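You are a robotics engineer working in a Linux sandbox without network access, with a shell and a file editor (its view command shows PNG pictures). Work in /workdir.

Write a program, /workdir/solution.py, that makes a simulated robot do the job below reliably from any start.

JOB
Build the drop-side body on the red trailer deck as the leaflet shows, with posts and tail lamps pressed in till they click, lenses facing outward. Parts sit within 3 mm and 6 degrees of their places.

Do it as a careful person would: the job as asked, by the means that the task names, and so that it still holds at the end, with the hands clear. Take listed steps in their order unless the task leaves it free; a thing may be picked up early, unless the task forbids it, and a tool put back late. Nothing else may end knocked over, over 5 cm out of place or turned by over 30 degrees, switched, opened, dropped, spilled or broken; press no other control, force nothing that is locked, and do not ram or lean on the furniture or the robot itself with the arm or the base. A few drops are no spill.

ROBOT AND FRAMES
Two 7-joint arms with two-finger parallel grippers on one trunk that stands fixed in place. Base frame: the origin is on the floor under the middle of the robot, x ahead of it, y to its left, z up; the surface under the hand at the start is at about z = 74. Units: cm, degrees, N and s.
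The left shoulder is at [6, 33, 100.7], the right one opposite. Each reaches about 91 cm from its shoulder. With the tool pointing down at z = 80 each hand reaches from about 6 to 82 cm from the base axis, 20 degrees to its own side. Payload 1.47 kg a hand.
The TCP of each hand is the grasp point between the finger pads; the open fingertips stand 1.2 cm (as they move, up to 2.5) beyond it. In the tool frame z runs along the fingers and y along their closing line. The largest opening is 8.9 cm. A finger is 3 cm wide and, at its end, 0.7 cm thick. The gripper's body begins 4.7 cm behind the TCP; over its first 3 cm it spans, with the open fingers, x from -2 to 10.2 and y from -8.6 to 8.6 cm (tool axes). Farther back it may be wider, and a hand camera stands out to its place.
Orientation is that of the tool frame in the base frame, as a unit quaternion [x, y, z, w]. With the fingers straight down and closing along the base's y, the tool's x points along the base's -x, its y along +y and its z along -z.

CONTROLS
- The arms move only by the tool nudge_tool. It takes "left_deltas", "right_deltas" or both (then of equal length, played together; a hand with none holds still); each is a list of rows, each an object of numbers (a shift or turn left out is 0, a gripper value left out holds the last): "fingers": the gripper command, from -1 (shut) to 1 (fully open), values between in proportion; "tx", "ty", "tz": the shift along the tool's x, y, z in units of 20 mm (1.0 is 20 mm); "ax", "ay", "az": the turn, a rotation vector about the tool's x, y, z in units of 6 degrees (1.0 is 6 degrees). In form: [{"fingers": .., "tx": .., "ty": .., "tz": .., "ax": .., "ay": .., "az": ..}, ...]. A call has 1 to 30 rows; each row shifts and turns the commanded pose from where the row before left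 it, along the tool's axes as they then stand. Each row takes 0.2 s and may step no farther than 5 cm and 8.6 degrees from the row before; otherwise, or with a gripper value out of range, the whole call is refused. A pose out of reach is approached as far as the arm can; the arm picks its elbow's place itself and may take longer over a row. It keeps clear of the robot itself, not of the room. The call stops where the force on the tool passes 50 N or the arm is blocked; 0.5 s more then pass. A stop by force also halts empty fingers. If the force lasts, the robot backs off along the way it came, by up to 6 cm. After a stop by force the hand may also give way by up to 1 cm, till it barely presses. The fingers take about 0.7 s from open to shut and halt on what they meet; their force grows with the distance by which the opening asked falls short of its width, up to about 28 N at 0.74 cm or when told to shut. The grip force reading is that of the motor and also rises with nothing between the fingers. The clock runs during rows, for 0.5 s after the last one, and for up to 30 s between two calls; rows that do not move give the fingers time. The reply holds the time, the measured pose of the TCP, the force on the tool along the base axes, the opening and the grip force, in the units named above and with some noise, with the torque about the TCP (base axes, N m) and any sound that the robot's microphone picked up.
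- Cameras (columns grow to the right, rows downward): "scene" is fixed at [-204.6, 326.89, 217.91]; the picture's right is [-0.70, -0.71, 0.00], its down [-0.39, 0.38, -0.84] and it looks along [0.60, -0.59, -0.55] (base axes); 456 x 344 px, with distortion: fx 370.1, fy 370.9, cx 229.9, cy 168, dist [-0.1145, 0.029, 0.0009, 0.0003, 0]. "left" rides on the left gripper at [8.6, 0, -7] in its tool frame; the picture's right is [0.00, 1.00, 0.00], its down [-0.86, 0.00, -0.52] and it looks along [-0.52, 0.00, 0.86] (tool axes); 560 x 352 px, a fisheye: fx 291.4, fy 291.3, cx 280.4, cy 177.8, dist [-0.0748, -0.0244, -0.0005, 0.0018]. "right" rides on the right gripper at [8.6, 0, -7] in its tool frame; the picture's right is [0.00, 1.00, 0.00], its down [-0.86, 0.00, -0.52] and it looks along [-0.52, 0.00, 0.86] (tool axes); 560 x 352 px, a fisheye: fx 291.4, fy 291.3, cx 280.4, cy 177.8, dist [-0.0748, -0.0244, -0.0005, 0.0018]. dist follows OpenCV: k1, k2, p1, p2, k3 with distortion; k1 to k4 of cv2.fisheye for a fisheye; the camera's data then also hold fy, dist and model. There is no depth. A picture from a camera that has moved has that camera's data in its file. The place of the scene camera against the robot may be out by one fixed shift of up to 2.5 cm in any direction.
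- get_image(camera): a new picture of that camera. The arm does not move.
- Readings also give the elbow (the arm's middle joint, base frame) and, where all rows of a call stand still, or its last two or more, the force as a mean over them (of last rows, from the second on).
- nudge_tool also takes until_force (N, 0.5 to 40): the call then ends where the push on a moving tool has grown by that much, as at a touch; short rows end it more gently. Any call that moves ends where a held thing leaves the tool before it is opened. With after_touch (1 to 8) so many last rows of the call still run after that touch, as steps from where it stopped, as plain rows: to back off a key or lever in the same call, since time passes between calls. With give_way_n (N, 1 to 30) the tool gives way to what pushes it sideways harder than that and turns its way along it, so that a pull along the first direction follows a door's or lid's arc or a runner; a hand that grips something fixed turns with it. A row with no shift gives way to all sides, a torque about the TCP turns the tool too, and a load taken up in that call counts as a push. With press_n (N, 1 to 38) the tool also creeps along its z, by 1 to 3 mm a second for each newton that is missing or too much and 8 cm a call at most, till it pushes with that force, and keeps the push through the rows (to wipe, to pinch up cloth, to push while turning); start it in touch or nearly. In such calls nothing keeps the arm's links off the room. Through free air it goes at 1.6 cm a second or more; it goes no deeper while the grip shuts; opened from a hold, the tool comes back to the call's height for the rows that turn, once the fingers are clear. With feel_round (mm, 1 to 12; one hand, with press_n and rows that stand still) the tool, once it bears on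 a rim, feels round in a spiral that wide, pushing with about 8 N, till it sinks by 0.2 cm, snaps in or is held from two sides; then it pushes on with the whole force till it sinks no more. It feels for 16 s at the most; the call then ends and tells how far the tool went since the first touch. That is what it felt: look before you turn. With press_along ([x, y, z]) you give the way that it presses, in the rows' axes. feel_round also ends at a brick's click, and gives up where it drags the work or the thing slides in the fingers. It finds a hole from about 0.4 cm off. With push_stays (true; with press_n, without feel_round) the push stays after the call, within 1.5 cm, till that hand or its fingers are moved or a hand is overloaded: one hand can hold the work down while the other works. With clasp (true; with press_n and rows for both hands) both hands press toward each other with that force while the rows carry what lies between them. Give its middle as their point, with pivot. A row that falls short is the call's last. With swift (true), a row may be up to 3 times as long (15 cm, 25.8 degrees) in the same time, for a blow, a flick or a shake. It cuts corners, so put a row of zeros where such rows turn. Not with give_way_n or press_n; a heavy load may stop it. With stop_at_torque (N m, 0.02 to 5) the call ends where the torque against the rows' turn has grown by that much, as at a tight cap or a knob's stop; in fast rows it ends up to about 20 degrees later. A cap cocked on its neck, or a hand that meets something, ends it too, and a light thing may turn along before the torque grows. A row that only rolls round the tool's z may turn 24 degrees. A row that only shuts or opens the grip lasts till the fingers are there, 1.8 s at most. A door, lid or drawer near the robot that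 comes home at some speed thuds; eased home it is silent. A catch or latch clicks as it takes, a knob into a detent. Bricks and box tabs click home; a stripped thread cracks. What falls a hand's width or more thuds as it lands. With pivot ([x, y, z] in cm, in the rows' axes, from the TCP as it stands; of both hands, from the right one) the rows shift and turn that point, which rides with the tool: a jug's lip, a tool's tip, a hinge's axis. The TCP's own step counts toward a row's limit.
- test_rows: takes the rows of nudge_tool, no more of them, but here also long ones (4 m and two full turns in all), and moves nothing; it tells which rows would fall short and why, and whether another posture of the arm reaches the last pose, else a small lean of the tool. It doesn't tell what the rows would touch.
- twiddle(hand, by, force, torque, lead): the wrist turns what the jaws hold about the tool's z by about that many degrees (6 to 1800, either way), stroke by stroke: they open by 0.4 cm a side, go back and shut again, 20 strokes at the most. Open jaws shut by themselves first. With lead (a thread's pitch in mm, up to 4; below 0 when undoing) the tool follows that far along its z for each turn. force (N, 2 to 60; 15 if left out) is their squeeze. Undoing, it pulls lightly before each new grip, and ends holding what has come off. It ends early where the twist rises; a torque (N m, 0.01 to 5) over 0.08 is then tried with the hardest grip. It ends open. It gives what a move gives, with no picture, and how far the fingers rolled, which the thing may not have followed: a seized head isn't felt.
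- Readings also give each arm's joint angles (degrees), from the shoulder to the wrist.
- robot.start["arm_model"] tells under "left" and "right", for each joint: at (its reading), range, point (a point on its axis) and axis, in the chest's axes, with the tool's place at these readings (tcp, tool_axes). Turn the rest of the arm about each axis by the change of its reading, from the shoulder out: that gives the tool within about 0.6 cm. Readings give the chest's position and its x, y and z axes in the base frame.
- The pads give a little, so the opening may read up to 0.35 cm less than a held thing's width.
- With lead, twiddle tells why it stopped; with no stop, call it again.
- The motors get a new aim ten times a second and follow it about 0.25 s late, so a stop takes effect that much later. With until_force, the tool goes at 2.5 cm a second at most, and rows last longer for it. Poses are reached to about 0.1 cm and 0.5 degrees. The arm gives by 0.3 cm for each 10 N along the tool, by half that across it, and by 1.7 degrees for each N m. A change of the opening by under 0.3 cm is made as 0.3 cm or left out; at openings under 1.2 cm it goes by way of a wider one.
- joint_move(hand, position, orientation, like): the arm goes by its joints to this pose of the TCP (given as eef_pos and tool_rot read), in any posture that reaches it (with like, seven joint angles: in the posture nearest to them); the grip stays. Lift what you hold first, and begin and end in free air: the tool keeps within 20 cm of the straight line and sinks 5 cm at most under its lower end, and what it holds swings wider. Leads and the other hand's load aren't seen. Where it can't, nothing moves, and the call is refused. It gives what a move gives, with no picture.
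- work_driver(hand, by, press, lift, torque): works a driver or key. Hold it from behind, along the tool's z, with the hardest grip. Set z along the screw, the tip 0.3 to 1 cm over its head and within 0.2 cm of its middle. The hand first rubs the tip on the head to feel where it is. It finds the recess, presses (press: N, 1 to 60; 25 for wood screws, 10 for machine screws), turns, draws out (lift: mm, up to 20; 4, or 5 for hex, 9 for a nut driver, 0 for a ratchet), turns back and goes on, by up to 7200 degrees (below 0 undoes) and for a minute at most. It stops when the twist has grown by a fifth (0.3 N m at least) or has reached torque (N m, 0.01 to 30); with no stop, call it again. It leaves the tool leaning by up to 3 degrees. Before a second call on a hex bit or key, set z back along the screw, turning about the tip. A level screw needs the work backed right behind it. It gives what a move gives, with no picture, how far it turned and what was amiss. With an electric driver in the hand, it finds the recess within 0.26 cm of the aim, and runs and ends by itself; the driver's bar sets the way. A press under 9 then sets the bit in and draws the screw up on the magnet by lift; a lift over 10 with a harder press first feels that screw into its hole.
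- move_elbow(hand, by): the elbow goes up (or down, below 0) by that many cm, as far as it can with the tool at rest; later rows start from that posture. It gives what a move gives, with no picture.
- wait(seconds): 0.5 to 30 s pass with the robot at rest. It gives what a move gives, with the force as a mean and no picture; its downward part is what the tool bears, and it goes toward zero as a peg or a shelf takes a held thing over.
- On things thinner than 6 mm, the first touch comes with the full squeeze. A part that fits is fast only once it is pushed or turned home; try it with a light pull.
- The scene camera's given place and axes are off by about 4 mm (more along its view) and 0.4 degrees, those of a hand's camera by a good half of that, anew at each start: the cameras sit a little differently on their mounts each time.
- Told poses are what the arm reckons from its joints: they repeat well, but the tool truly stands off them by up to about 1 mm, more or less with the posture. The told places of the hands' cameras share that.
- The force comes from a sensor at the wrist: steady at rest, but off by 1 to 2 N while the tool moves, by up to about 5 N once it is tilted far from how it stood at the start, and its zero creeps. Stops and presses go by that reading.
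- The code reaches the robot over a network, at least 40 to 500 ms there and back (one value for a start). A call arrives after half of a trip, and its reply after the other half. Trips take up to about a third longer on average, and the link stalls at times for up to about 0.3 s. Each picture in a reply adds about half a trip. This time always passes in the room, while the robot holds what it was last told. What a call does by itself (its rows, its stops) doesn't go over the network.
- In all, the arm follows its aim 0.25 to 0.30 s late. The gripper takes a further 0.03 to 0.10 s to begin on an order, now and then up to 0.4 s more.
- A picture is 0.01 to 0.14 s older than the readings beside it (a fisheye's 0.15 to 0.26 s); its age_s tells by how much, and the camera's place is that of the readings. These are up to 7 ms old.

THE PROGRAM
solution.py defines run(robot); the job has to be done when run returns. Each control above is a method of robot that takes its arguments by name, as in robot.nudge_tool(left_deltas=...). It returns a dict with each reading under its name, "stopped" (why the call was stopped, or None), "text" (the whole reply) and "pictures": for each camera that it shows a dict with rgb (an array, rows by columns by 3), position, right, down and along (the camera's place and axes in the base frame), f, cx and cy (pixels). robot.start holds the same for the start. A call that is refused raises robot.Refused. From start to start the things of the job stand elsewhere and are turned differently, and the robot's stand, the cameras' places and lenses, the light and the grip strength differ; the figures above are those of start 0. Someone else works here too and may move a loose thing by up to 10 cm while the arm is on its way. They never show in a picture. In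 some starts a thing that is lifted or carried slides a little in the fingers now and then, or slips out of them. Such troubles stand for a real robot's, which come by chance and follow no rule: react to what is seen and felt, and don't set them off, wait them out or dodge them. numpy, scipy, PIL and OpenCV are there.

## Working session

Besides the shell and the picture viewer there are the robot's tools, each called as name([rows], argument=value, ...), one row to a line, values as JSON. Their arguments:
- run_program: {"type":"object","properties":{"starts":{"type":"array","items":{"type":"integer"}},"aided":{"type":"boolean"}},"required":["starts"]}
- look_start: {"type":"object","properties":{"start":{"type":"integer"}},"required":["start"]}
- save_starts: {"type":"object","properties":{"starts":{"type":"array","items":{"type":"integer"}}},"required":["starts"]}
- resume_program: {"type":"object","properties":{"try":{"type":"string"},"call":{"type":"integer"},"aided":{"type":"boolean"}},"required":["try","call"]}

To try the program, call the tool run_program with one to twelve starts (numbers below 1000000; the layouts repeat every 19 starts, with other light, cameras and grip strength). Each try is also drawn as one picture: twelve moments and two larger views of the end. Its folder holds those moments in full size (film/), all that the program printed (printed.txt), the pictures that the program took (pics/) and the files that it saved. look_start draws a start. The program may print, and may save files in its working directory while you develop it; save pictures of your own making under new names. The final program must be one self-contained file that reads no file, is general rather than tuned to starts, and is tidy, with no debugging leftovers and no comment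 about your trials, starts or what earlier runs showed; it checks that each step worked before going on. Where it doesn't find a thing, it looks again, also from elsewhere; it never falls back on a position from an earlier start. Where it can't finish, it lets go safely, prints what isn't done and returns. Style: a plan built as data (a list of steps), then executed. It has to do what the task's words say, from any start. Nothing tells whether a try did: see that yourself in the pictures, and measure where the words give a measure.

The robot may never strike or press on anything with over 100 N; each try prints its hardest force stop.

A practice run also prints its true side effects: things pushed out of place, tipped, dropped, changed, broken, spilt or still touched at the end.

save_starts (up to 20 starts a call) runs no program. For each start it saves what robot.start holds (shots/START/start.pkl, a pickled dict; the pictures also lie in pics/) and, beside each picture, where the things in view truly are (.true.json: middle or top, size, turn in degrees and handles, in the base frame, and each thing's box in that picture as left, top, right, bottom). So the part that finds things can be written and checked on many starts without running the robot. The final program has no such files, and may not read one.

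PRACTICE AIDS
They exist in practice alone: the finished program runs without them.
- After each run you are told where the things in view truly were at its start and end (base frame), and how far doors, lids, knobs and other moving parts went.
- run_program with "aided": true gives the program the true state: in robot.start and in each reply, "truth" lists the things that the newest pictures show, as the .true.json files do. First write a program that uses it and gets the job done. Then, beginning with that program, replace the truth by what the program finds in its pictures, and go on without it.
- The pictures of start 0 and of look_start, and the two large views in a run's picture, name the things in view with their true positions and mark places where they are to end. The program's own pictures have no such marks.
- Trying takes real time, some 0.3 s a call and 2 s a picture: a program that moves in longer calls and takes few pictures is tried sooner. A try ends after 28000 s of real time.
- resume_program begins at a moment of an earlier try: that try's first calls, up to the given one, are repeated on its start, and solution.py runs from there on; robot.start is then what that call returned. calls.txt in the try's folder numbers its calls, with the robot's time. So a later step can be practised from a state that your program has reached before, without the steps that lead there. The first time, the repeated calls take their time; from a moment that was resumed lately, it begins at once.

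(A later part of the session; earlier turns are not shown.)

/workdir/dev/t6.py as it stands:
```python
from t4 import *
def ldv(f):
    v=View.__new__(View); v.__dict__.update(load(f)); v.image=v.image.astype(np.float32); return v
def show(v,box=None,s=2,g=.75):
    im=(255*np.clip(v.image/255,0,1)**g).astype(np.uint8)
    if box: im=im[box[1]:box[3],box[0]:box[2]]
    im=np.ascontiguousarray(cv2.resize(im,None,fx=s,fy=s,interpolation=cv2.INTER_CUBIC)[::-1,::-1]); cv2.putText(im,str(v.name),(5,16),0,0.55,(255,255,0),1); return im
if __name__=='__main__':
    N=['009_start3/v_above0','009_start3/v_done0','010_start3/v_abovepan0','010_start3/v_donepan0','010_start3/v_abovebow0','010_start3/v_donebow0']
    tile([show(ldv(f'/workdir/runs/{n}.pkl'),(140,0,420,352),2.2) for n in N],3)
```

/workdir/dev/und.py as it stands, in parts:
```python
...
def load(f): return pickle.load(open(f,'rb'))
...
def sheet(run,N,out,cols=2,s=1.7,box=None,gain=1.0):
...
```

```bash
cd /workdir && python - <<'E'
import json
for c in ('left','right'):
    d=json.load(open(f'shots/3/pics/000_{c}.true.json'))
    print({k:v for k,v in d.items() if k!='things'})
    for t in d['things']: print({k:v for k,v in t.items() if k!='box'})
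E
ls shots runs/005_start3 v; cat runs/011_start4/printed.txt | head -60
```

```text
{'time_s': 0.0}
{'name': 'trailer deck', 'centre': [44.8, -4.8, 76.3], 'size': [43.4, 18.2, 4.6], 'yaw': 88.0, 'tilt': 0, 'foot_top_z': [74.0, 78.6]}
{'name': 'side panel', 'centre': [59.8, 20.6, 77.1], 'size': [15.1, 0.6, 4.6], 'yaw': -91.0, 'tilt': 0, 'foot_top_z': [74.8, 79.4]}
{'name': 'side panel', 'centre': [63.1, 20.5, 77.1], 'size': [15.1, 0.6, 4.6], 'yaw': -91.0, 'tilt': 0, 'foot_top_z': [74.8, 79.4]}
{'name': 'side panel', 'centre': [66.4, 20.4, 77.1], 'size': [15.1, 0.6, 4.6], 'yaw': -91.0, 'tilt': 0, 'foot_top_z': [74.8, 79.4]}
{'name': 'side panel', 'centre': [69.7, 20.4, 77.1], 'size': [15.1, 0.6, 4.6], 'yaw': -91.0, 'tilt': 0, 'foot_top_z': [74.8, 79.4]}
{'name': 'striped tailgate', 'centre': [73.0, 20.3, 77.1], 'size': [15.1, 0.6, 4.6], 'yaw': -91.0, 'tilt': 0, 'foot_top_z': [74.8, 79.4]}
{'name': 'headboard', 'centre': [76.3, 20.2, 78.2], 'size': [15.1, 0.6, 6.8], 'yaw': -91.0, 'tilt': 0, 'foot_top_z': [74.8, 81.6]}
{'name': 'roof bow', 'centre': [48.6, -45.3, 79.0], 'size': [17.4, 1.4, 8.0], 'yaw': -69.0, 'tilt': 0, 'foot_top_z': [75.0, 83.0]}
{'name': 'roof bow', 'centre': [52.3, -43.8, 79.0], 'size': [17.4, 1.4, 8.0], 'yaw': -69.0, 'tilt': 0, 'foot_top_z': [75.0, 83.0]}
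{'name': 'roof bow', 'centre': [56.0, -42.3, 79.0], 'size': [17.4, 1.4, 8.0], 'yaw': -69.0, 'tilt': 0, 'foot_top_z': [75.0, 83.0]}
{'name': 'ridge pole', 'centre': [74.5, -10.6, 77.4], 'size': [35.6, 1.2, 1.2], 'yaw': -94.0, 'tilt': 11, 'foot_top_z': [76.7, 78.1]}
{'name': 'model toolbox', 'centre': [53.8, 32.2, 75.5], 'size': [2.9, 5.7, 3.1], 'yaw': -103.0, 'tilt': 0, 'foot_top_z': [74.0, 77.1]}
{'name': 'model fire extinguisher', 'centre': [67.1, 37.3, 76.1], 'size': [1.4, 1.4, 4.3], 'yaw': -157.0, 'tilt': 0, 'foot_top_z': [74.0, 78.3]}
{'name': 'body post', 'centre': [74.6, -34.6, 78.5], 'size': [1.6, 1.6, 7.6], 'yaw': -119.0, 'tilt': 0, 'foot_top_z': [74.7, 82.3]}
{'name': 'body post', 'centre': [78.8, -37.0, 78.5], 'size': [1.6, 1.6, 7.6], 'yaw': -119.0, 'tilt': 0, 'foot_top_z': [74.7, 82.3]}
{'name': 'body post', 'centre': [72.2, -38.9, 78.5], 'size': [1.6, 1.6, 7.6], 'yaw': -119.0, 'tilt': 0, 'foot_top_z': [74.7, 82.3]}
{'time_s': 0.0}
{'name': 'trailer deck', 'centre': [44.8, -4.8, 76.3], 'size': [43.4, 18.2, 4.6], 'yaw': 88.0, 'tilt': 0, 'foot_top_z': [74.0, 78.6]}
{'name': 'side panel', 'centre': [59.8, 20.6, 77.1], 'size': [15.1, 0.6, 4.6], 'yaw': -91.0, 'tilt': 0, 'foot_top_z': [74.8, 79.4]}
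{'name': 'side panel', 'centre': [63.1, 20.5, 77.1], 'size': [15.1, 0.6, 4.6], 'yaw': -91.0, 'tilt': 0, 'foot_top_z': [74.8, 79.4]}
{'name': 'side panel', 'centre': [66.4, 20.4, 77.1], 'size': [15.1, 0.6, 4.6], 'yaw': -91.0, 'tilt': 0, 'foot_top_z': [74.8, 79.4]}
{'name': 'side panel', 'centre': [69.7, 20.4, 77.1], 'size': [15.1, 0.6, 4.6], 'yaw': -91.0, 'tilt': 0, 'foot_top_z': [74.8, 79.4]}
{'name': 'striped tailgate', 'centre': [73.0, 20.3, 77.1], 'size': [15.1, 0.6, 4.6], 'yaw': -91.0, 'tilt': 0, 'foot_top_z': [74.8, 79.4]}
{'name': 'headboard', 'centre': [76.3, 20.2, 78.2], 'size': [15.1, 0.6, 6.8], 'yaw': -91.0, 'tilt': 0, 'foot_top_z': [74.8, 81.6]}
{'name': 'roof bow', 'centre': [48.6, -45.3, 79.0], 'size': [17.4, 1.4, 8.0], 'yaw': -69.0, 'tilt': 0, 'foot_top_z': [75.0, 83.0]}
{'name': 'roof bow', 'centre': [52.3, -43.8, 79.0], 'size': [17.4, 1.4, 8.0], 'yaw': -69.0, 'tilt': 0, 'foot_top_z': [75.0, 83.0]}
{'name': 'roof bow', 'centre': [56.0, -42.3, 79.0], 'size': [17.4, 1.4, 8.0], 'yaw': -69.0, 'tilt': 0, 'foot_top_z': [75.0, 83.0]}
{'name': 'ridge pole', 'centre': [74.5, -10.6, 77.4], 'size': [35.6, 1.2, 1.2], 'yaw': -94.0, 'tilt': 11, 'foot_top_z': [76.7, 78.1]}
{'name': 'model toolbox', 'centre': [53.8, 32.2, 75.5], 'size': [2.9, 5.7, 3.1], 'yaw': -103.0, 'tilt': 0, 'foot_top_z': [74.0, 77.1]}
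{'name': 'model fire extinguisher', 'centre': [67.1, 37.3, 76.1], 'size': [1.4, 1.4, 4.3], 'yaw': -157.0, 'tilt': 0, 'foot_top_z': [74.0, 78.3]}
{'name': 'body post', 'centre': [74.6, -34.6, 78.5], 'size': [1.6, 1.6, 7.6], 'yaw': -119.0, 'tilt': 0, 'foot_top_z': [74.7, 82.3]}
{'name': 'body post', 'centre': [78.8, -37.0, 78.5], 'size': [1.6, 1.6, 7.6], 'yaw': -119.0, 'tilt': 0, 'foot_top_z': [74.7, 82.3]}
{'name': 'body post', 'centre': [72.2, -38.9, 78.5], 'size': [1.6, 1.6, 7.6], 'yaw': -119.0, 'tilt': 0, 'foot_top_z': [74.7, 82.3]}
runs/005_start3:
calls.txt
film
film.png
pics
printed.txt
snap_bow0.pkl
snap_bow1.pkl
snap_bow2.pkl
snap_bow3.pkl
snap_bow4.pkl
snap_box1.pkl
snap_front0.pkl
snap_front1.pkl
snap_front2.pkl
snap_lamp0.pkl
snap_lamp1.pkl
snap_pan1.pkl
snap_pan2.pkl
snap_pan3.pkl
snap_pan5.pkl
snap_pole0.pkl
snap_pole1.pkl
snap_post0.pkl
snap_post1.pkl
snap_post2.pkl
snap_rear0.pkl
snap_rear1.pkl
snap_rear2.pkl
snap_rear3.pkl
snap_rear4.pkl
snap_side0.pkl
snap_top0.pkl
solution.py

shots:
0
1
10
11
12
13
14
15
16
17
18
2
3
4
5
6
7
8
9

v:
a.png
b.png
time 39
```

```bash
cd /workdir && cat dev/x1.py dev/x2.py; cat runs/011_start4/log.txt; ls runs/011_start4; cat runs/011_start4/calls.txt | head -50; python - <<'E'
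import json
for s in range(19):
    seen={}
    for c in ('left','right','scene'):
        for t in json.load(open(f'/workdir/shots/{s}/pics/000_{c}.true.json'))['things']:
            seen[(t['name'],tuple(t['centre']))]=t
    print(s,[(t['name'][:10],t['centre'],t['size'] if 'lamp' in t['name'] else '',t['yaw'],t['tilt']) for t in seen.values() if any(k in t['name'] for k in('lamp','toolbox','exting'))])
print(sorted({k[0] for k in seen}))
E
```

```text
def run(robot):
    A,TD=setup(robot); R=A['right']; P=post_shape(); D=deck_shape()
    B=shift(74.6,-34.6,76)@turn(z=-119)
    posts=[B@shift(i*4.8,j*4.8) for i in range(3) for j in range(2)]
    blk=Solids.of([block(BROWN,7.2,4.5,(-2,0))]).at(B@shift(4.8,2.4))
    for k,(hole,offs) in zip((4,2,0),(((-16,-8),(0.1,0.2,0.3,0.45)),((0,-8),()),((-16,8),()))):
        T=posts[k]; G=turn(z=90 if k==0 else 180)@shift(0,0,4.2+1.0)@DOWN   # tool in part frame
        ex=[blk]+[P.solids.at(t) for j,t in enumerate(posts) if j!=k and t is not None]
        R.set_fingers(8.9)
        log(R.swing(moved(T@G,(0,0,12)))); state(R,'swing',moved(T@G,(0,0,12)))
        R.slide(moved(T@G,(0,0,8))); state(R,'hover')
        v=snap(R,f'hov{k}'); T=fit('post',P,T,(.4,.4,.03,.5,.5,3),[v],ex)
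        R.slide(moved(T@G,(0,0,4)),opening=3.2); state(R,'pre')
        R.slide(T@G,pace=1.0,until_force=8); state(R,'at')
        R.set_fingers(0); state(R,'closed')
        v=snap(R,f'grip{k}'); T2=fit('post at grip',P,T,(.2,.2,.03,.5,.5,3),[v],ex)
        H=inverse(R.tool)@T2
        R.slide(moved(R.aim,(0,0,3)),pace=1); state(R,'lift')
        R.slide(moved(R.aim,(0,0,8))); posts[k]=None
        v=snap(R,f'held{k}'); H2=inverse(v.tool)@fit('held',P,v.tool@H,(.2,.2,.2,2,2,2),[v],ex)
        log('H',six_of(H@G),six_of(H2@G))
        best=None
        for yaw in (0,90,180,270):
            goal=TD@shift(*hole)@turn(z=yaw); c=R.kinematics.solve(goal@inverse(H))[1][0]+angle_between(goal@inverse(H),R.tool)*0.01
            if best is None or c<best[0]: best=(c,shift(*hole)@turn(z=yaw))
        S=best[1]; tgt=TD@S@inverse(H)
        R.swing(moved(tgt,(0,0,14))); state(R,'swing',moved(tgt,(0,0,14)))
        R.slide(moved(tgt,(0,0,3.5))); state(R,'above')
        v=snap(R,f'above{k}')
        Hh=inverse(v.tool)@fit('held',P,v.tool@H,(.2,.2,.2,2,2,2),[v],[D.solids.at(TD)])
        TL=fit('deck',D,TD,(.3,.3,.15,.15,.15,.5),[v],[P.solids.at(v.tool@H)],pivot=S)
        tgt=TL@S@inverse(H)
        for o in offs:
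            for d in ((o,0,0),(0,-o,0)):
                t=moved(tgt,TL[:3,:3]@d)
                R.slide(moved(t,(0,0,2.0))); R.slide(moved(t,(0,0,0.5)),pace=0.15,until_force=6); state(R,'try %s'%(d,),tgt)
                R.slide(moved(R.tool,(0,0,1.5)))
        R.slide(moved(tgt,(0,0,2.0))); state(R,'pre',tgt)
        R.slide(moved(tgt,(0,0,-0.2)),pace=0.15,until_force=4); state(R,'touch',tgt); log(R.reply['text'])
        snap(R,f'touch{k}')
        if k==4:
            for i in range(10):
                R.slide(moved(R.aim,(0,0,-0.15)),still=2); state(R,'push',tgt)
                if R.force[2]>28: break
            log(R.reply['text'])
        elif k==2:
            R.slide(press_n=25,feel_round=3,still=4); state(R,'feel',tgt); log(R.reply['text'])
        else:
            R.slide(moved(R.aim,(0,0,-2.5)),pace=0.15,until_force=28); state(R,'until',tgt); log(R.reply['text'])
        snap(R,f'in{k}')
        R.slide(moved(R.tool,(0,0,max(0,R.force[2])*0.03))); state(R,'ease',tgt)
        R.set_fingers(3.2); R.slide(moved(R.aim,(0,0,8)),); R.set_fingers(8.9)
        v=snap(R,f'done{k}'); TL=fit('deck',D,TD,(.3,.3,.15,.15,.15,.5),[v],[P.solids.at(TD@S)],pivot=S)
        fit('seated',P,TL@S,(.1,.1,.2,2,2,3),[v],[D.solids.at(TL)])
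        R.slide(moved(R.aim,(0,0,6)))

def best_goal(a,TD,Ss,H):
    return min(Ss,key=lambda S:a.kinematics.solve(TD@S@inverse(H))[1][0]+angle_between(TD@S@inverse(H),a.tool)*0.01)
def grab(a,name,shape,T,G,ex,op,h=8):
    a.set_fingers(8.9)
    log(a.swing(moved(T@G,(0,0,h+4))))
    a.slide(moved(T@G,(0,0,h)),pace=2); state(a,'hover')
    v=snap(a,'hov'+name); T=fit(name,shape,T,(.4,.4,.03,.5,.5,3),[v],ex)
    a.slide(moved(T@G,(0,0,4)),opening=op)
    a.slide(T@G,pace=1.0,until_force=8); state(a,'at')
    a.set_fingers(0); state(a,'closed')
    H0=inverse(a.tool)@T
    v=snap(a,'grip'+name); T2=fit(name+' at grip',shape,T,(.2,.2,.1,.5,.5,3),[v],ex)
    H=inverse(a.tool)@T2
    a.slide(moved(a.aim,(0,0,3)),pace=1); state(a,'lift')
    a.slide(moved(a.aim,(0,0,9)))
    v=snap(a,'held'+name); H2=inverse(v.tool)@fit('held',shape,v.tool@H,(.15,.15,.1,1,1,1),[v],ex)
    log('H',six_of(H0@G),six_of(H@G),six_of(H2@G)); return H2
def above(a,name,shape,TD,S,H,h,ex,D):
    tgt=TD@S@inverse(H)
    log(a.swing(moved(tgt,(0,0,h+10)))); a.slide(moved(tgt,(0,0,h)),pace=2.5); state(a,'above')
    v=snap(a,'above'+name)
    fit('held',shape,v.tool@H,(.2,.2,.2,2,2,2),[v],[D.solids.at(TD)]+ex)
    return fit('deck',D,TD,(.3,.3,.15,.15,.15,.5),[v],[shape.solids.at(v.tool@H)]+ex,pivot=S)
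def run(robot):
    A,TD=setup(robot); R=A['right']; L=A['left']; P=post_shape(); D=deck_shape()
    TD=TD@shift(-16,8)@shift(.32,.19)@turn(z=-.6)@shift(16,-8)
    B=shift(74.7,-34.75,76)@turn(z=-119)
    posts=[B@shift(i*4.8,j*4.8) for i in range(3) for j in range(2)]
    blk=Solids.of([block(BROWN,7.2,4.5,(-2,0))]).at(B@shift(4.8,2.4))
    # press the third post home with shut fingers
    T=TD@shift(-16,8); g=pose(T[:3,3]+(0,0,5.2),R.tool[:3,:3])
    R.slide(moved(g,(0,0,4)),opening=3.2); R.slide(g,pace=1,until_force=8); R.set_fingers(0); state(R,'regrip')
    R.slide(moved(R.aim,(0,0,-2.5)),pace=.15,until_force=27); state(R,'press',g)
    R.set_fingers(3.2); state(R,'open',g); R.slide(moved(R.aim,(0,0,14)))
    ex=[blk]+[P.solids.at(posts[j]) for j in(1,3)]
    H=grab(R,'p5',P,posts[5],turn(z=180)@shift(0,0,5.2)@DOWN,ex,3.2)
    S=best_goal(R,TD,[shift(0,8)@turn(z=y) for y in(0,90,180,270)],H)
    on=[P.solids.at(TD@shift(*h)) for h in((-16,-8),(0,-8),(-16,8))]
    TL=above(R,'p5',P,TD,S,H,3.5,on,D); tgt=TL@S@inverse(H)
    for d,kw in (((.2,0,0),dict(press_n=6,give_way_n=1,still=10)),((0,.2,0),dict(press_n=10,give_way_n=1,still=10)),((-.15,-.15,0),dict(give_way_n=1)),((0,-.2,0),dict(press_n=12,still=10)),((-.35,0.1,0),dict(press_n=8,feel_round=4,still=4))):
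        t=moved(tgt,d)
        R.slide(moved(t,(0,0,2.0))); state(R,'pre',tgt); R.slide(moved(t,(0,0,0.5)),pace=0.15,until_force=3); state(R,'try %s'%(d,),tgt)
        if 'press_n' in kw: R.slide(**kw)
        else: R.slide(moved(R.aim,(0,0,-.8)),pace=.08,**kw)
        state(R,str(kw),tgt)
        R.slide(moved(R.aim,(0,0,2)),pace=.7)
    R.slide(moved(tgt,(0,0,2.0))); R.slide(moved(tgt,(0,0,-2)),pace=.15,until_force=27); state(R,'until',tgt)
    R.set_fingers(3.2); state(R,'open',tgt); R.slide(moved(R.aim,(0,0,14)))
    on.append(P.solids.at(TD@shift(0,8)))
    # panel, left arm
    R.swing(shift(34,-38,108)@tooldown(90))
    PA=panel_shape(GREY); pans=[shift(59.8+3.3*i,20.6-.08*i,74.8)@turn(z=-91) for i in range(6)]
    ex=[PA.solids.at(t) for t in pans[1:]]+[comb_shape().solids.at(shift(68.05,20.4,74)@turn(z=-91))]
    H=grab(L,'pan0',PA,pans[0],shift(0,0,5.2)@DOWN,ex,2.2)
    S=best_goal(L,TD,[shift(-8,8)@turn(z=y) for y in(0,180)],H)
    TL=above(L,'pan0',PA,TD,S,H,7,on,D); tgt=TL@S@inverse(H)
    for d in ((0,0,0),(.15,0,0),(-.15,0,0),(0,.15,0),(0,-.15,0),(.3,0,0),(0,.3,0),(0,-.3,0)):
        t=moved(tgt,TL[:3,:3]@d)
        L.slide(moved(t,(0,0,6.0))); L.slide(moved(t,(0,0,3.5)),pace=0.25,until_force=3); state(L,'try %s'%(d,),tgt)
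        L.slide(moved(L.aim,(0,0,6-(L.aim[2,3]-tgt[2,3]))),pace=1)
    L.slide(moved(tgt,(0,0,6.0))); L.slide(moved(tgt,(0,0,-1)),pace=.4,until_force=6); state(L,'until',tgt)
    snap(L,'inpan0')
    if L.tool[2,3]-tgt[2,3]<1: L.set_fingers(2.2); L.slide(moved(L.aim,(0,0,8)));L.set_fingers(8.9); snap(L,'donepan0')
    L.slide(moved(L.aim,(0,0,10))); L.swing(shift(34,38,108)@tooldown(-90))
    # bow
    BW=bow_shape(); bows=[shift(x,y,75)@turn(z=-68.2) for x,y in((48.58,-45.25),(52.29,-43.8),(55.98,-42.36))]
    ex=[BW.solids.at(t) for t in bows[1:]]+[Solids.of([block(BROWN,9.5,6.2,(-1,0))]).at(bows[1])]
    H=grab(R,'bow0',BW,bows[0],shift(0,0,8.3)@DOWN,ex,2.8)
    S=best_goal(R,TD,[shift(-16,0,5.3)@turn(z=y) for y in(90,270)],H)
    TL=above(R,'bow0',BW,TD,S,H,2.5,on,D); tgt=TL@S@inverse(H)
    for d in ((0,0,0),(.15,0,0),(-.15,0,0),(0,.15,0),(0,-.15,0),(.3,0,0),(0,.3,0),(0,-.3,0)):
        t=moved(tgt,TL[:3,:3]@d)
        R.slide(moved(t,(0,0,1.6))); R.slide(moved(t,(0,0,-.5)),pace=0.2,until_force=3); state(R,'try %s'%(d,),tgt)
        R.slide(moved(R.aim,(0,0,1.6-(R.aim[2,3]-tgt[2,3]))),pace=1)
    R.slide(moved(tgt,(0,0,1.6))); R.slide(moved(tgt,(0,0,-1)),pace=.2,until_force=6); state(R,'until',tgt)
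    snap(R,'inbow0')
    if R.tool[2,3]-tgt[2,3]<.5: R.set_fingers(2.8); R.slide(moved(R.aim,(0,0,6)));R.set_fingers(8.9); snap(R,'donebow0')
right True [ 32.5  -6.4  -0.1 116.1 -22.6  45.9  44.7]
right True [-6.1 10.9 -1.3 92.8  3.4 54.7 -8.5]
True [-18.2 -40.2  -0.5 132.9  -0.4  86.9 -18.5]
left True [ 28.4  -6.6   4.  116.7 -22.6  45.3  45.1]
left True [-4.8 10.6 -2.8 93.3  4.1 54.4 -9. ]
True [-18.1 -39.8  -0.6 132.6  -0.6  87.2 -18.5]
[0.43, 0.36, 0.24, 0.15, 0.13, 0.12]
right 0 [63.85 -1.97 97.35] True [  19.5   44.2   -0.5   54.6   24.9   86.5 -103.2]
right 0 [59.82 -2.28 97.07] True [ 30.3  10.7  -0.6 115.9   0.4  22.3  -0.2]
right 0 [62.2   1.02 97.35] True [ 40.3  44.5  -0.6  54.2 -24.2  86.4 102.8]
right 0 [61.4  -3.3  97.14] True [ 30.1  44.   -0.1  51.5  -4.7  93.  150.4]
True
left 0 [62.16 -2.12 97.22] True [ 41.1  46.1  -0.7  51.6 -24.   87.2 102.6]
left 0 [59.7   1.38 96.92] True [ 27.8  11.4   2.7 115.2  -1.   22.5   0.9]
left 0 [63.89  1.16 97.22] True [  20.2   45.6   -0.2   52.5   24.6   87.  -102.9]
left 0 [59.94 -0.37 97.06] True [  30.3   46.8   -1.    46.8    5.6   95.2 -150.9]
True
[ 62.81  -0.62  78.37   0.35  -0.11 -90.61] [array([ 0.11,  0.16, -0.06, -0.21, -0.14,  0.17]), array([-0.07,  0.17,  0.58,  0.08, -0.18,  0.06])]
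calls.txt
film
film.png
log.txt
pics
printed.txt
solution.py
v_calleft0.pkl
v_calleft1.pkl
v_calleft2.pkl
v_calleft3.pkl
v_calright0.pkl
v_calright1.pkl
v_calright2.pkl
v_calright3.pkl
v_startleft.pkl
v_startright.pkl
v_svleft0.pkl
v_svleft1.pkl
v_svright0.pkl
v_svright1.pkl
1 4.5 s joint_move
2 4.5 s get_image
3 7.2 s joint_move
4 7.3 s get_image
5 9.2 s joint_move
6 13.8 s joint_move
7 13.9 s get_image
8 15.9 s joint_move
9 16.0 s get_image
10 18.0 s joint_move
11 24.0 s joint_move
12 24.1 s get_image
13 27.8 s joint_move
14 27.9 s get_image
15 30.7 s joint_move
16 30.8 s get_image
17 32.6 s joint_move
18 32.7 s get_image
19 36.8 s joint_move
20 40.2 s joint_move
21 40.2 s get_image
22 43.1 s joint_move
23 43.2 s get_image
24 46.1 s joint_move
25 46.2 s get_image
26 48.0 s joint_move
27 48.0 s get_image
28 51.5 s joint_move
0 [('model tool', [48.6, 38.8, 75.5], '', -99.0, 0), ('model fire', [35.7, 36.0, 76.1], '', -87.0, 0)]
1 [('model tool', [34.5, 5.1, 75.5], '', 94.0, 0), ('model fire', [74.3, 6.8, 76.1], '', 143.0, 0)]
2 [('model tool', [46.5, 33.9, 75.5], '', 178.0, 0), ('model fire', [62.7, 20.1, 76.1], '', 91.0, 0)]
3 [('model tool', [53.8, 32.2, 75.5], '', -103.0, 0), ('model fire', [67.1, 37.3, 76.1], '', -157.0, 0)]
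4 [('model tool', [47.9, 22.5, 75.5], '', 21.0, 0), ('model fire', [67.2, 48.1, 76.1], '', 35.0, 0)]
5 [('model tool', [67.4, -6.1, 75.5], '', -162.0, 0), ('model fire', [57.3, 23.7, 76.1], '', -2.0, 0)]
6 [('model tool', [48.5, 30.0, 75.5], '', -148.0, 0), ('model fire', [59.0, 41.5, 76.1], '', 138.0, 0)]
7 [('model tool', [55.2, 44.5, 75.5], '', -143.0, 0), ('model fire', [78.6, 15.2, 76.1], '', -33.0, 0)]
8 [('model tool', [35.0, 30.2, 75.5], '', -95.0, 0), ('model fire', [73.6, 12.0, 76.1], '', 119.0, 0)]
9 [('model tool', [78.2, 0.7, 75.5], '', -59.0, 0), ('model fire', [60.7, 32.8, 76.1], '', -48.0, 0)]
10 [('model tool', [44.7, 12.9, 75.5], '', 58.0, 0), ('model fire', [74.4, 2.0, 76.1], '', -42.0, 0)]
11 [('model tool', [55.1, 48.7, 75.5], '', 128.0, 0), ('model fire', [33.7, 22.6, 76.1], '', -175.0, 0)]
12 [('model tool', [54.1, 44.5, 75.5], '', -169.0, 0), ('model fire', [88.3, 27.4, 76.1], '', -99.0, 0)]
13 [('model tool', [54.0, 42.9, 75.5], '', 97.0, 0), ('model fire', [85.8, 24.9, 76.1], '', 14.0, 0)]
14 [('model tool', [40.0, 21.7, 75.5], '', 58.0, 0), ('model fire', [70.9, 45.6, 76.1], '', 64.0, 0)]
15 [('model tool', [44.1, 26.8, 75.5], '', -85.0, 0), ('model fire', [49.0, 22.9, 76.1], '', 91.0, 0)]
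16 [('model tool', [52.2, 43.8, 75.5], '', 90.0, 0), ('model fire', [74.1, 41.4, 76.1], '', -172.0, 0)]
17 [('model tool', [38.3, -9.6, 75.5], '', 89.0, 0), ('model fire', [40.1, 8.8, 76.1], '', -86.0, 0)]
18 [('model tool', [39.6, 31.8, 75.5], '', 179.0, 0), ('model fire', [55.7, 36.9, 76.1], '', -148.0, 0)]
['body post', 'headboard', 'model fire extinguisher', 'model toolbox', 'ridge pole', 'roof bow', 'side panel', 'striped tailgate', 'trailer deck']
```

```bash
cd /workdir && ls pics start0 start0/pics runs/003_start3 runs/004_start3 runs/006_start3 runs/007_start3 runs/008_start3| head -120; cat dev/t5.py dev/t7.py dev/t2.py dev/und.py
```

```text
pics:

runs/003_start3:
calls.txt
film
film.png
pics
printed.txt
snap_a.pkl
snap_l0.pkl
snap_l1.pkl
snap_l2.pkl
snap_l3.pkl
snap_l4.pkl
snap_l5.pkl
solution.py

runs/004_start3:
calls.txt
film
film.png
pics
printed.txt
snap_bow0.pkl
snap_bow1.pkl
snap_bow2.pkl
snap_bow3.pkl
snap_box0.pkl
snap_box1.pkl
snap_ext0.pkl
snap_front0.pkl
snap_front1.pkl
snap_front2.pkl
snap_holder.pkl
snap_lampA0.pkl
snap_lampA1.pkl
snap_lampA2.pkl
snap_lampA3.pkl
snap_lampA4.pkl
snap_pan0.pkl
snap_pan1.pkl
snap_pan2.pkl
snap_pan3.pkl
snap_post0.pkl
snap_post1.pkl
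snap_post2.pkl
snap_rear0.pkl
snap_rear1.pkl
snap_rear2.pkl
snap_side0.pkl
snap_top0.pkl
solution.py

runs/006_start3:
calls.txt
film
film.png
pics
printed.txt
snap_a.pkl
snap_b.pkl
snap_bowrack.pkl
snap_bowrackb.pkl
snap_deck.pkl
snap_deckb.pkl
snap_ledge.pkl
snap_ledgeb.pkl
snap_postblock.pkl
snap_postblockb.pkl
solution.py

runs/007_start3:
calls.txt
film
film.png
pics
printed.txt
snap_a.pkl
snap_b.pkl
snap_back.pkl
snap_blk.pkl
snap_comb.pkl
snap_combb.pkl
snap_deck.pkl
snap_deckb.pkl
snap_press.pkl
snap_rack.pkl
snap_rest.pkl
snap_wall.pkl
solution.py

runs/008_start3:
calls.txt
film
film.png
pics
printed.txt
snap_own-0.4.pkl
snap_own-1.pkl
snap_own0.3.pkl
snap_own1.pkl
snap_x-0.6.pkl
snap_x1.pkl
snap_y-0.4.pkl
snap_y-1.pkl
snap_y0.3.pkl
snap_y1.pkl
snap_yy-0.4.pkl
snap_yy-1.pkl
snap_yy0.3.pkl
snap_yy1.pkl
solution.py

start0:
pics

start0/pics:
000_left.json
000_left.png
000_right.json
from t4 import *
st=load('/workdir/shots/3/start.pkl'); K=Kinematics(st,'right')
rng=np.random.default_rng(0); Ts=np.array([shift(rng.uniform(30,85),rng.uniform(-60,30),rng.uniform(76,100))@turn(z=rng.uniform(-180,180))@turn(y=rng.uniform(-50,50))@DOWN for _ in range(500)])
t=time.time(); q,c=K.solve(Ts); print(time.time()-t,np.isfinite(c).mean(),(K.slack(Ts)>.5).mean())
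bad=(K.slack(Ts)>.5)&~np.isfinite(c); print(np.c_[q[bad],K.slack(Ts)[bad]][:15].round(0))
def wire(v,sol,s=1.6):
    im=cv2.resize(np.clip(255*(v.image/255).clip(0)**.6,0,255).astype(np.uint8),None,fx=s,fy=s)
    px,ins=v.pixels(sol)
    for p in px[ins]: cv2.circle(im,tuple(np.rint((p+.5)*s-.5).astype(int)),0,(0,255,0),-1)
    return im[::-1,::-1]
ims=[]
for f in sorted(glob.glob('/workdir/runs/008_start3/snap_*.pkl')):
    d=load(f); n=f.split('snap_')[1][:-4]; L=d['last']
    h=min(HANDS,key=lambda h:np.linalg.norm(np.array(L[h+'_eef_pos'])-d['pic']['position']) if n.startswith('own') else abs(np.linalg.norm(np.array(L[h+'_eef_pos'])-d['pic']['position'])-11.1))
    v=V(n,h,'008_start3'); o=h if n.startswith('own') else [x for x in HANDS if x!=h][0]
    P=gripper_pieces(L[o+'_width']); P=P[:7] if n.startswith('own') else P
    print(n,h,L[o+'_width'])
    ims.append(wire(v,carry(toolpose(L,o),Shape(P,0.12).hull),1.15))
tile(ims[:12],3)
from t6 import *
D=deck_shape()
for s in range(19):
    st=load(f'/workdir/shots/{s}/start.pkl'); vs=[]
    for h in HANDS:
        p=st['pictures'][h]; vs.append(View(h,p,toolpose(st,h),told_mount(s,h),white_balance(p['rgb'])))
    t=time.time(); fits=search(ColourMap(vs),D,[(shift(0,0,78.6),360)],(RED,GREY),TABLE)
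    tr=TT(tt('trailer deck',s)[0],78.6)@shift(.5)
    print(s,'%.1f s'%(time.time()-t),six_of(inverse(tr)@fits[0].T)[[0,1,5]],[round(f.merit,2) for f in fits])
from lib import *
M,T=load('cal3.pkl')
def V(n,h,run='005_start3'): return oldview(run,n,h,mount=M[h])
# post: middle near one
F=shift(72.2,-38.9,0)@turn(z=-119)
ims=[]
ims.append(rect(V('post2','right'),F@shift(0,-.8,0)@turn(x=-90),(-2,2),(-83.5,-75),80,.7))
F2=shift(76.4,-41.2,0)@turn(z=-119)
ims.append(rect(V('post1','right'),F2@shift(0,0,81.1),(-2,2),(-4,4.5),80,.7))
ims.append(rect(V('post2','right'),F@turn(x=-90),(-2,2),(-83.5,-75),80,.7))
F=shift(48.6,-45.3,0)@turn(z=-69)
ims.append(rect(V('bow1','right'),F@shift(0,-.5,0)@turn(x=-90),(-1.5,9.5),(-83.5,-75),80,.8))
tile([np.hstack(ims)],1)
F=shift(58.9,42.2,0)@turn(z=-20)
i2=[rect(V('lampA0','left','004_start3'),F@shift(0,0,75.3),(-2.5,2.5),(-2.5,2.5),80,.7),
 rect(V('lamp0','left'),F@shift(0,1.7,0)@turn(x=-90),(-2.5,2.5),(-77,-72),80,.7),
 rect(V('lamp1','left'),F@shift(-.9,0,0)@turn(z=90)@turn(x=-90),(-2.5,2.5),(-77,-72),80,.7),
 rect(V('ext0','left','004_start3'),shift(67.1,37.3,0)@turn(z=90)@turn(x=-90),(-2.5,2.5),(-78.6,-73.6),80,.7)]
F=shift(53.8,32.2,0)@turn(z=-103)
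i3=[rect(V('box0','left','004_start3'),F@shift(0,0,77.1)@turn(z=90),(-3.3,3.3),(-2.5,2.5),80,.7),rect(V('box1','left'),F@shift(-1.35,0,0)@turn(z=90)@turn(x=-90),(-3.3,3.3),(-78,-73),80,.7)]
tile([np.hstack(ims),np.hstack(i2),np.hstack(i3)],1)
im=cv2.imread('/workdir/v/a.png'); cv2.imwrite('/workdir/v/a.png',np.vstack([im[:1080],im[1360:1760]]))
import cv2,numpy as np,pickle
def proj(pic,P):
    P=np.asarray(P,float); d=P-pic['position']
    x=d@pic['right'];y=d@pic['down'];z=d@pic['along']
    r=np.hypot(x,y)+1e-12; th=np.arctan2(r,z); k=pic['dist']
    td=th*(1+k[0]*th**2+k[1]*th**4+k[2]*th**6+k[3]*th**8)
    return np.stack([pic['cx']+pic['f']*td*x/r,pic['cy']+pic['fy']*td*y/r],-1)
def rays(pic,uv):
    uv=np.asarray(uv,float); a=(uv[...,0]-pic['cx'])/pic['f']; b=(uv[...,1]-pic['cy'])/pic['fy']
    td=np.hypot(a,b)+1e-12; th=td.copy(); k=pic['dist']
    for _ in range(12):
        th=th-(th*(1+k[0]*th**2+k[1]*th**4+k[2]*th**6+k[3]*th**8)-td)/(1+3*k[0]*th**2+5*k[1]*th**4+7*k[2]*th**6+9*k[3]*th**8)
    s=np.sin(th)/td
    return (a*s)[...,None]*pic['right']+(b*s)[...,None]*pic['down']+np.cos(th)[...,None]*pic['along']
def plane(pic,o,u,v,ur,vr,ppc):
    a=np.arange(ur[0],ur[1],1/ppc); b=np.arange(vr[0],vr[1],1/ppc)
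    P=np.asarray(o,float)+a[None,:,None]*np.asarray(u,float)+b[:,None,None]*np.asarray(v,float)
    m=proj(pic,P).astype(np.float32)
    return cv2.remap(pic['rgb'],m[...,0],m[...,1],cv2.INTER_CUBIC)
def load(f): return pickle.load(open(f,'rb'))
def save(f,rgb): cv2.imwrite(f,np.ascontiguousarray(rgb[...,::-1]))
def sheet(run,N,out,cols=2,s=1.7,box=None,gain=1.0):
    ims=[]
    for n in N:
        try: im=load(f'{run}/snap_{n}.pkl')['pic']['rgb']
        except FileNotFoundError: continue
        if box: im=im[box[1]:box[3],box[0]:box[2]]
        im=np.clip(im[::-1,::-1]*gain,0,255).astype(np.uint8)
        im=cv2.resize(im,None,fx=s,fy=s,interpolation=cv2.INTER_CUBIC)
        cv2.putText(im,n,(5,18),0,0.6,(255,255,0),1); ims.append(im)
    while len(ims)%cols: ims.append(ims[0]*0)
    save(out,np.vstack([np.hstack(ims[i:i+cols]) for i in range(0,len(ims),cols)]))
def grid(im,ur,vr,ppc,step=1):
    im=im.copy()
    for a in np.arange(np.ceil(ur[0]),ur[1],step):
        x=int(round((a-ur[0])*ppc)); cv2.line(im,(x,0),(x,8),(255,255,0),1); cv2.putText(im,'%g'%a,(x+1,20),0,0.38,(255,255,0),1)
        for b in np.arange(np.ceil(vr[0]),vr[1],step):
            y=int(round((b-vr[0])*ppc)); im[y:y+2,x:x+2]=(0,255,255)
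    for b in np.arange(np.ceil(vr[0]),vr[1],step):
        y=int(round((b-vr[0])*ppc)); cv2.line(im,(0,y),(8,y),(255,255,0),1); cv2.putText(im,'%g'%b,(9,y+4),0,0.38,(255,255,0),1)
    return im
def axes(yaw):
    a=np.radians(yaw); return np.array([np.cos(a),np.sin(a),0]),np.array([-np.sin(a),np.cos(a),0])
```

```bash
cd /workdir/dev && python - <<'E'
from lib import *
und.sheet('/workdir/runs/003_start3',['l0','l1','l2','l3','l4','l5'],'/workdir/v/a.png',cols=2,s=1.7,gain=1.1)
und.sheet('/workdir/runs/004_start3',['lampA0','lampA1','lampA2','lampA3','lampA4','holder','box0','box1','ext0'],'/workdir/v/b.png',cols=3,s=2.3,box=(150,40,420,300),gain=1.3)
E
```

```text
(no output)
```

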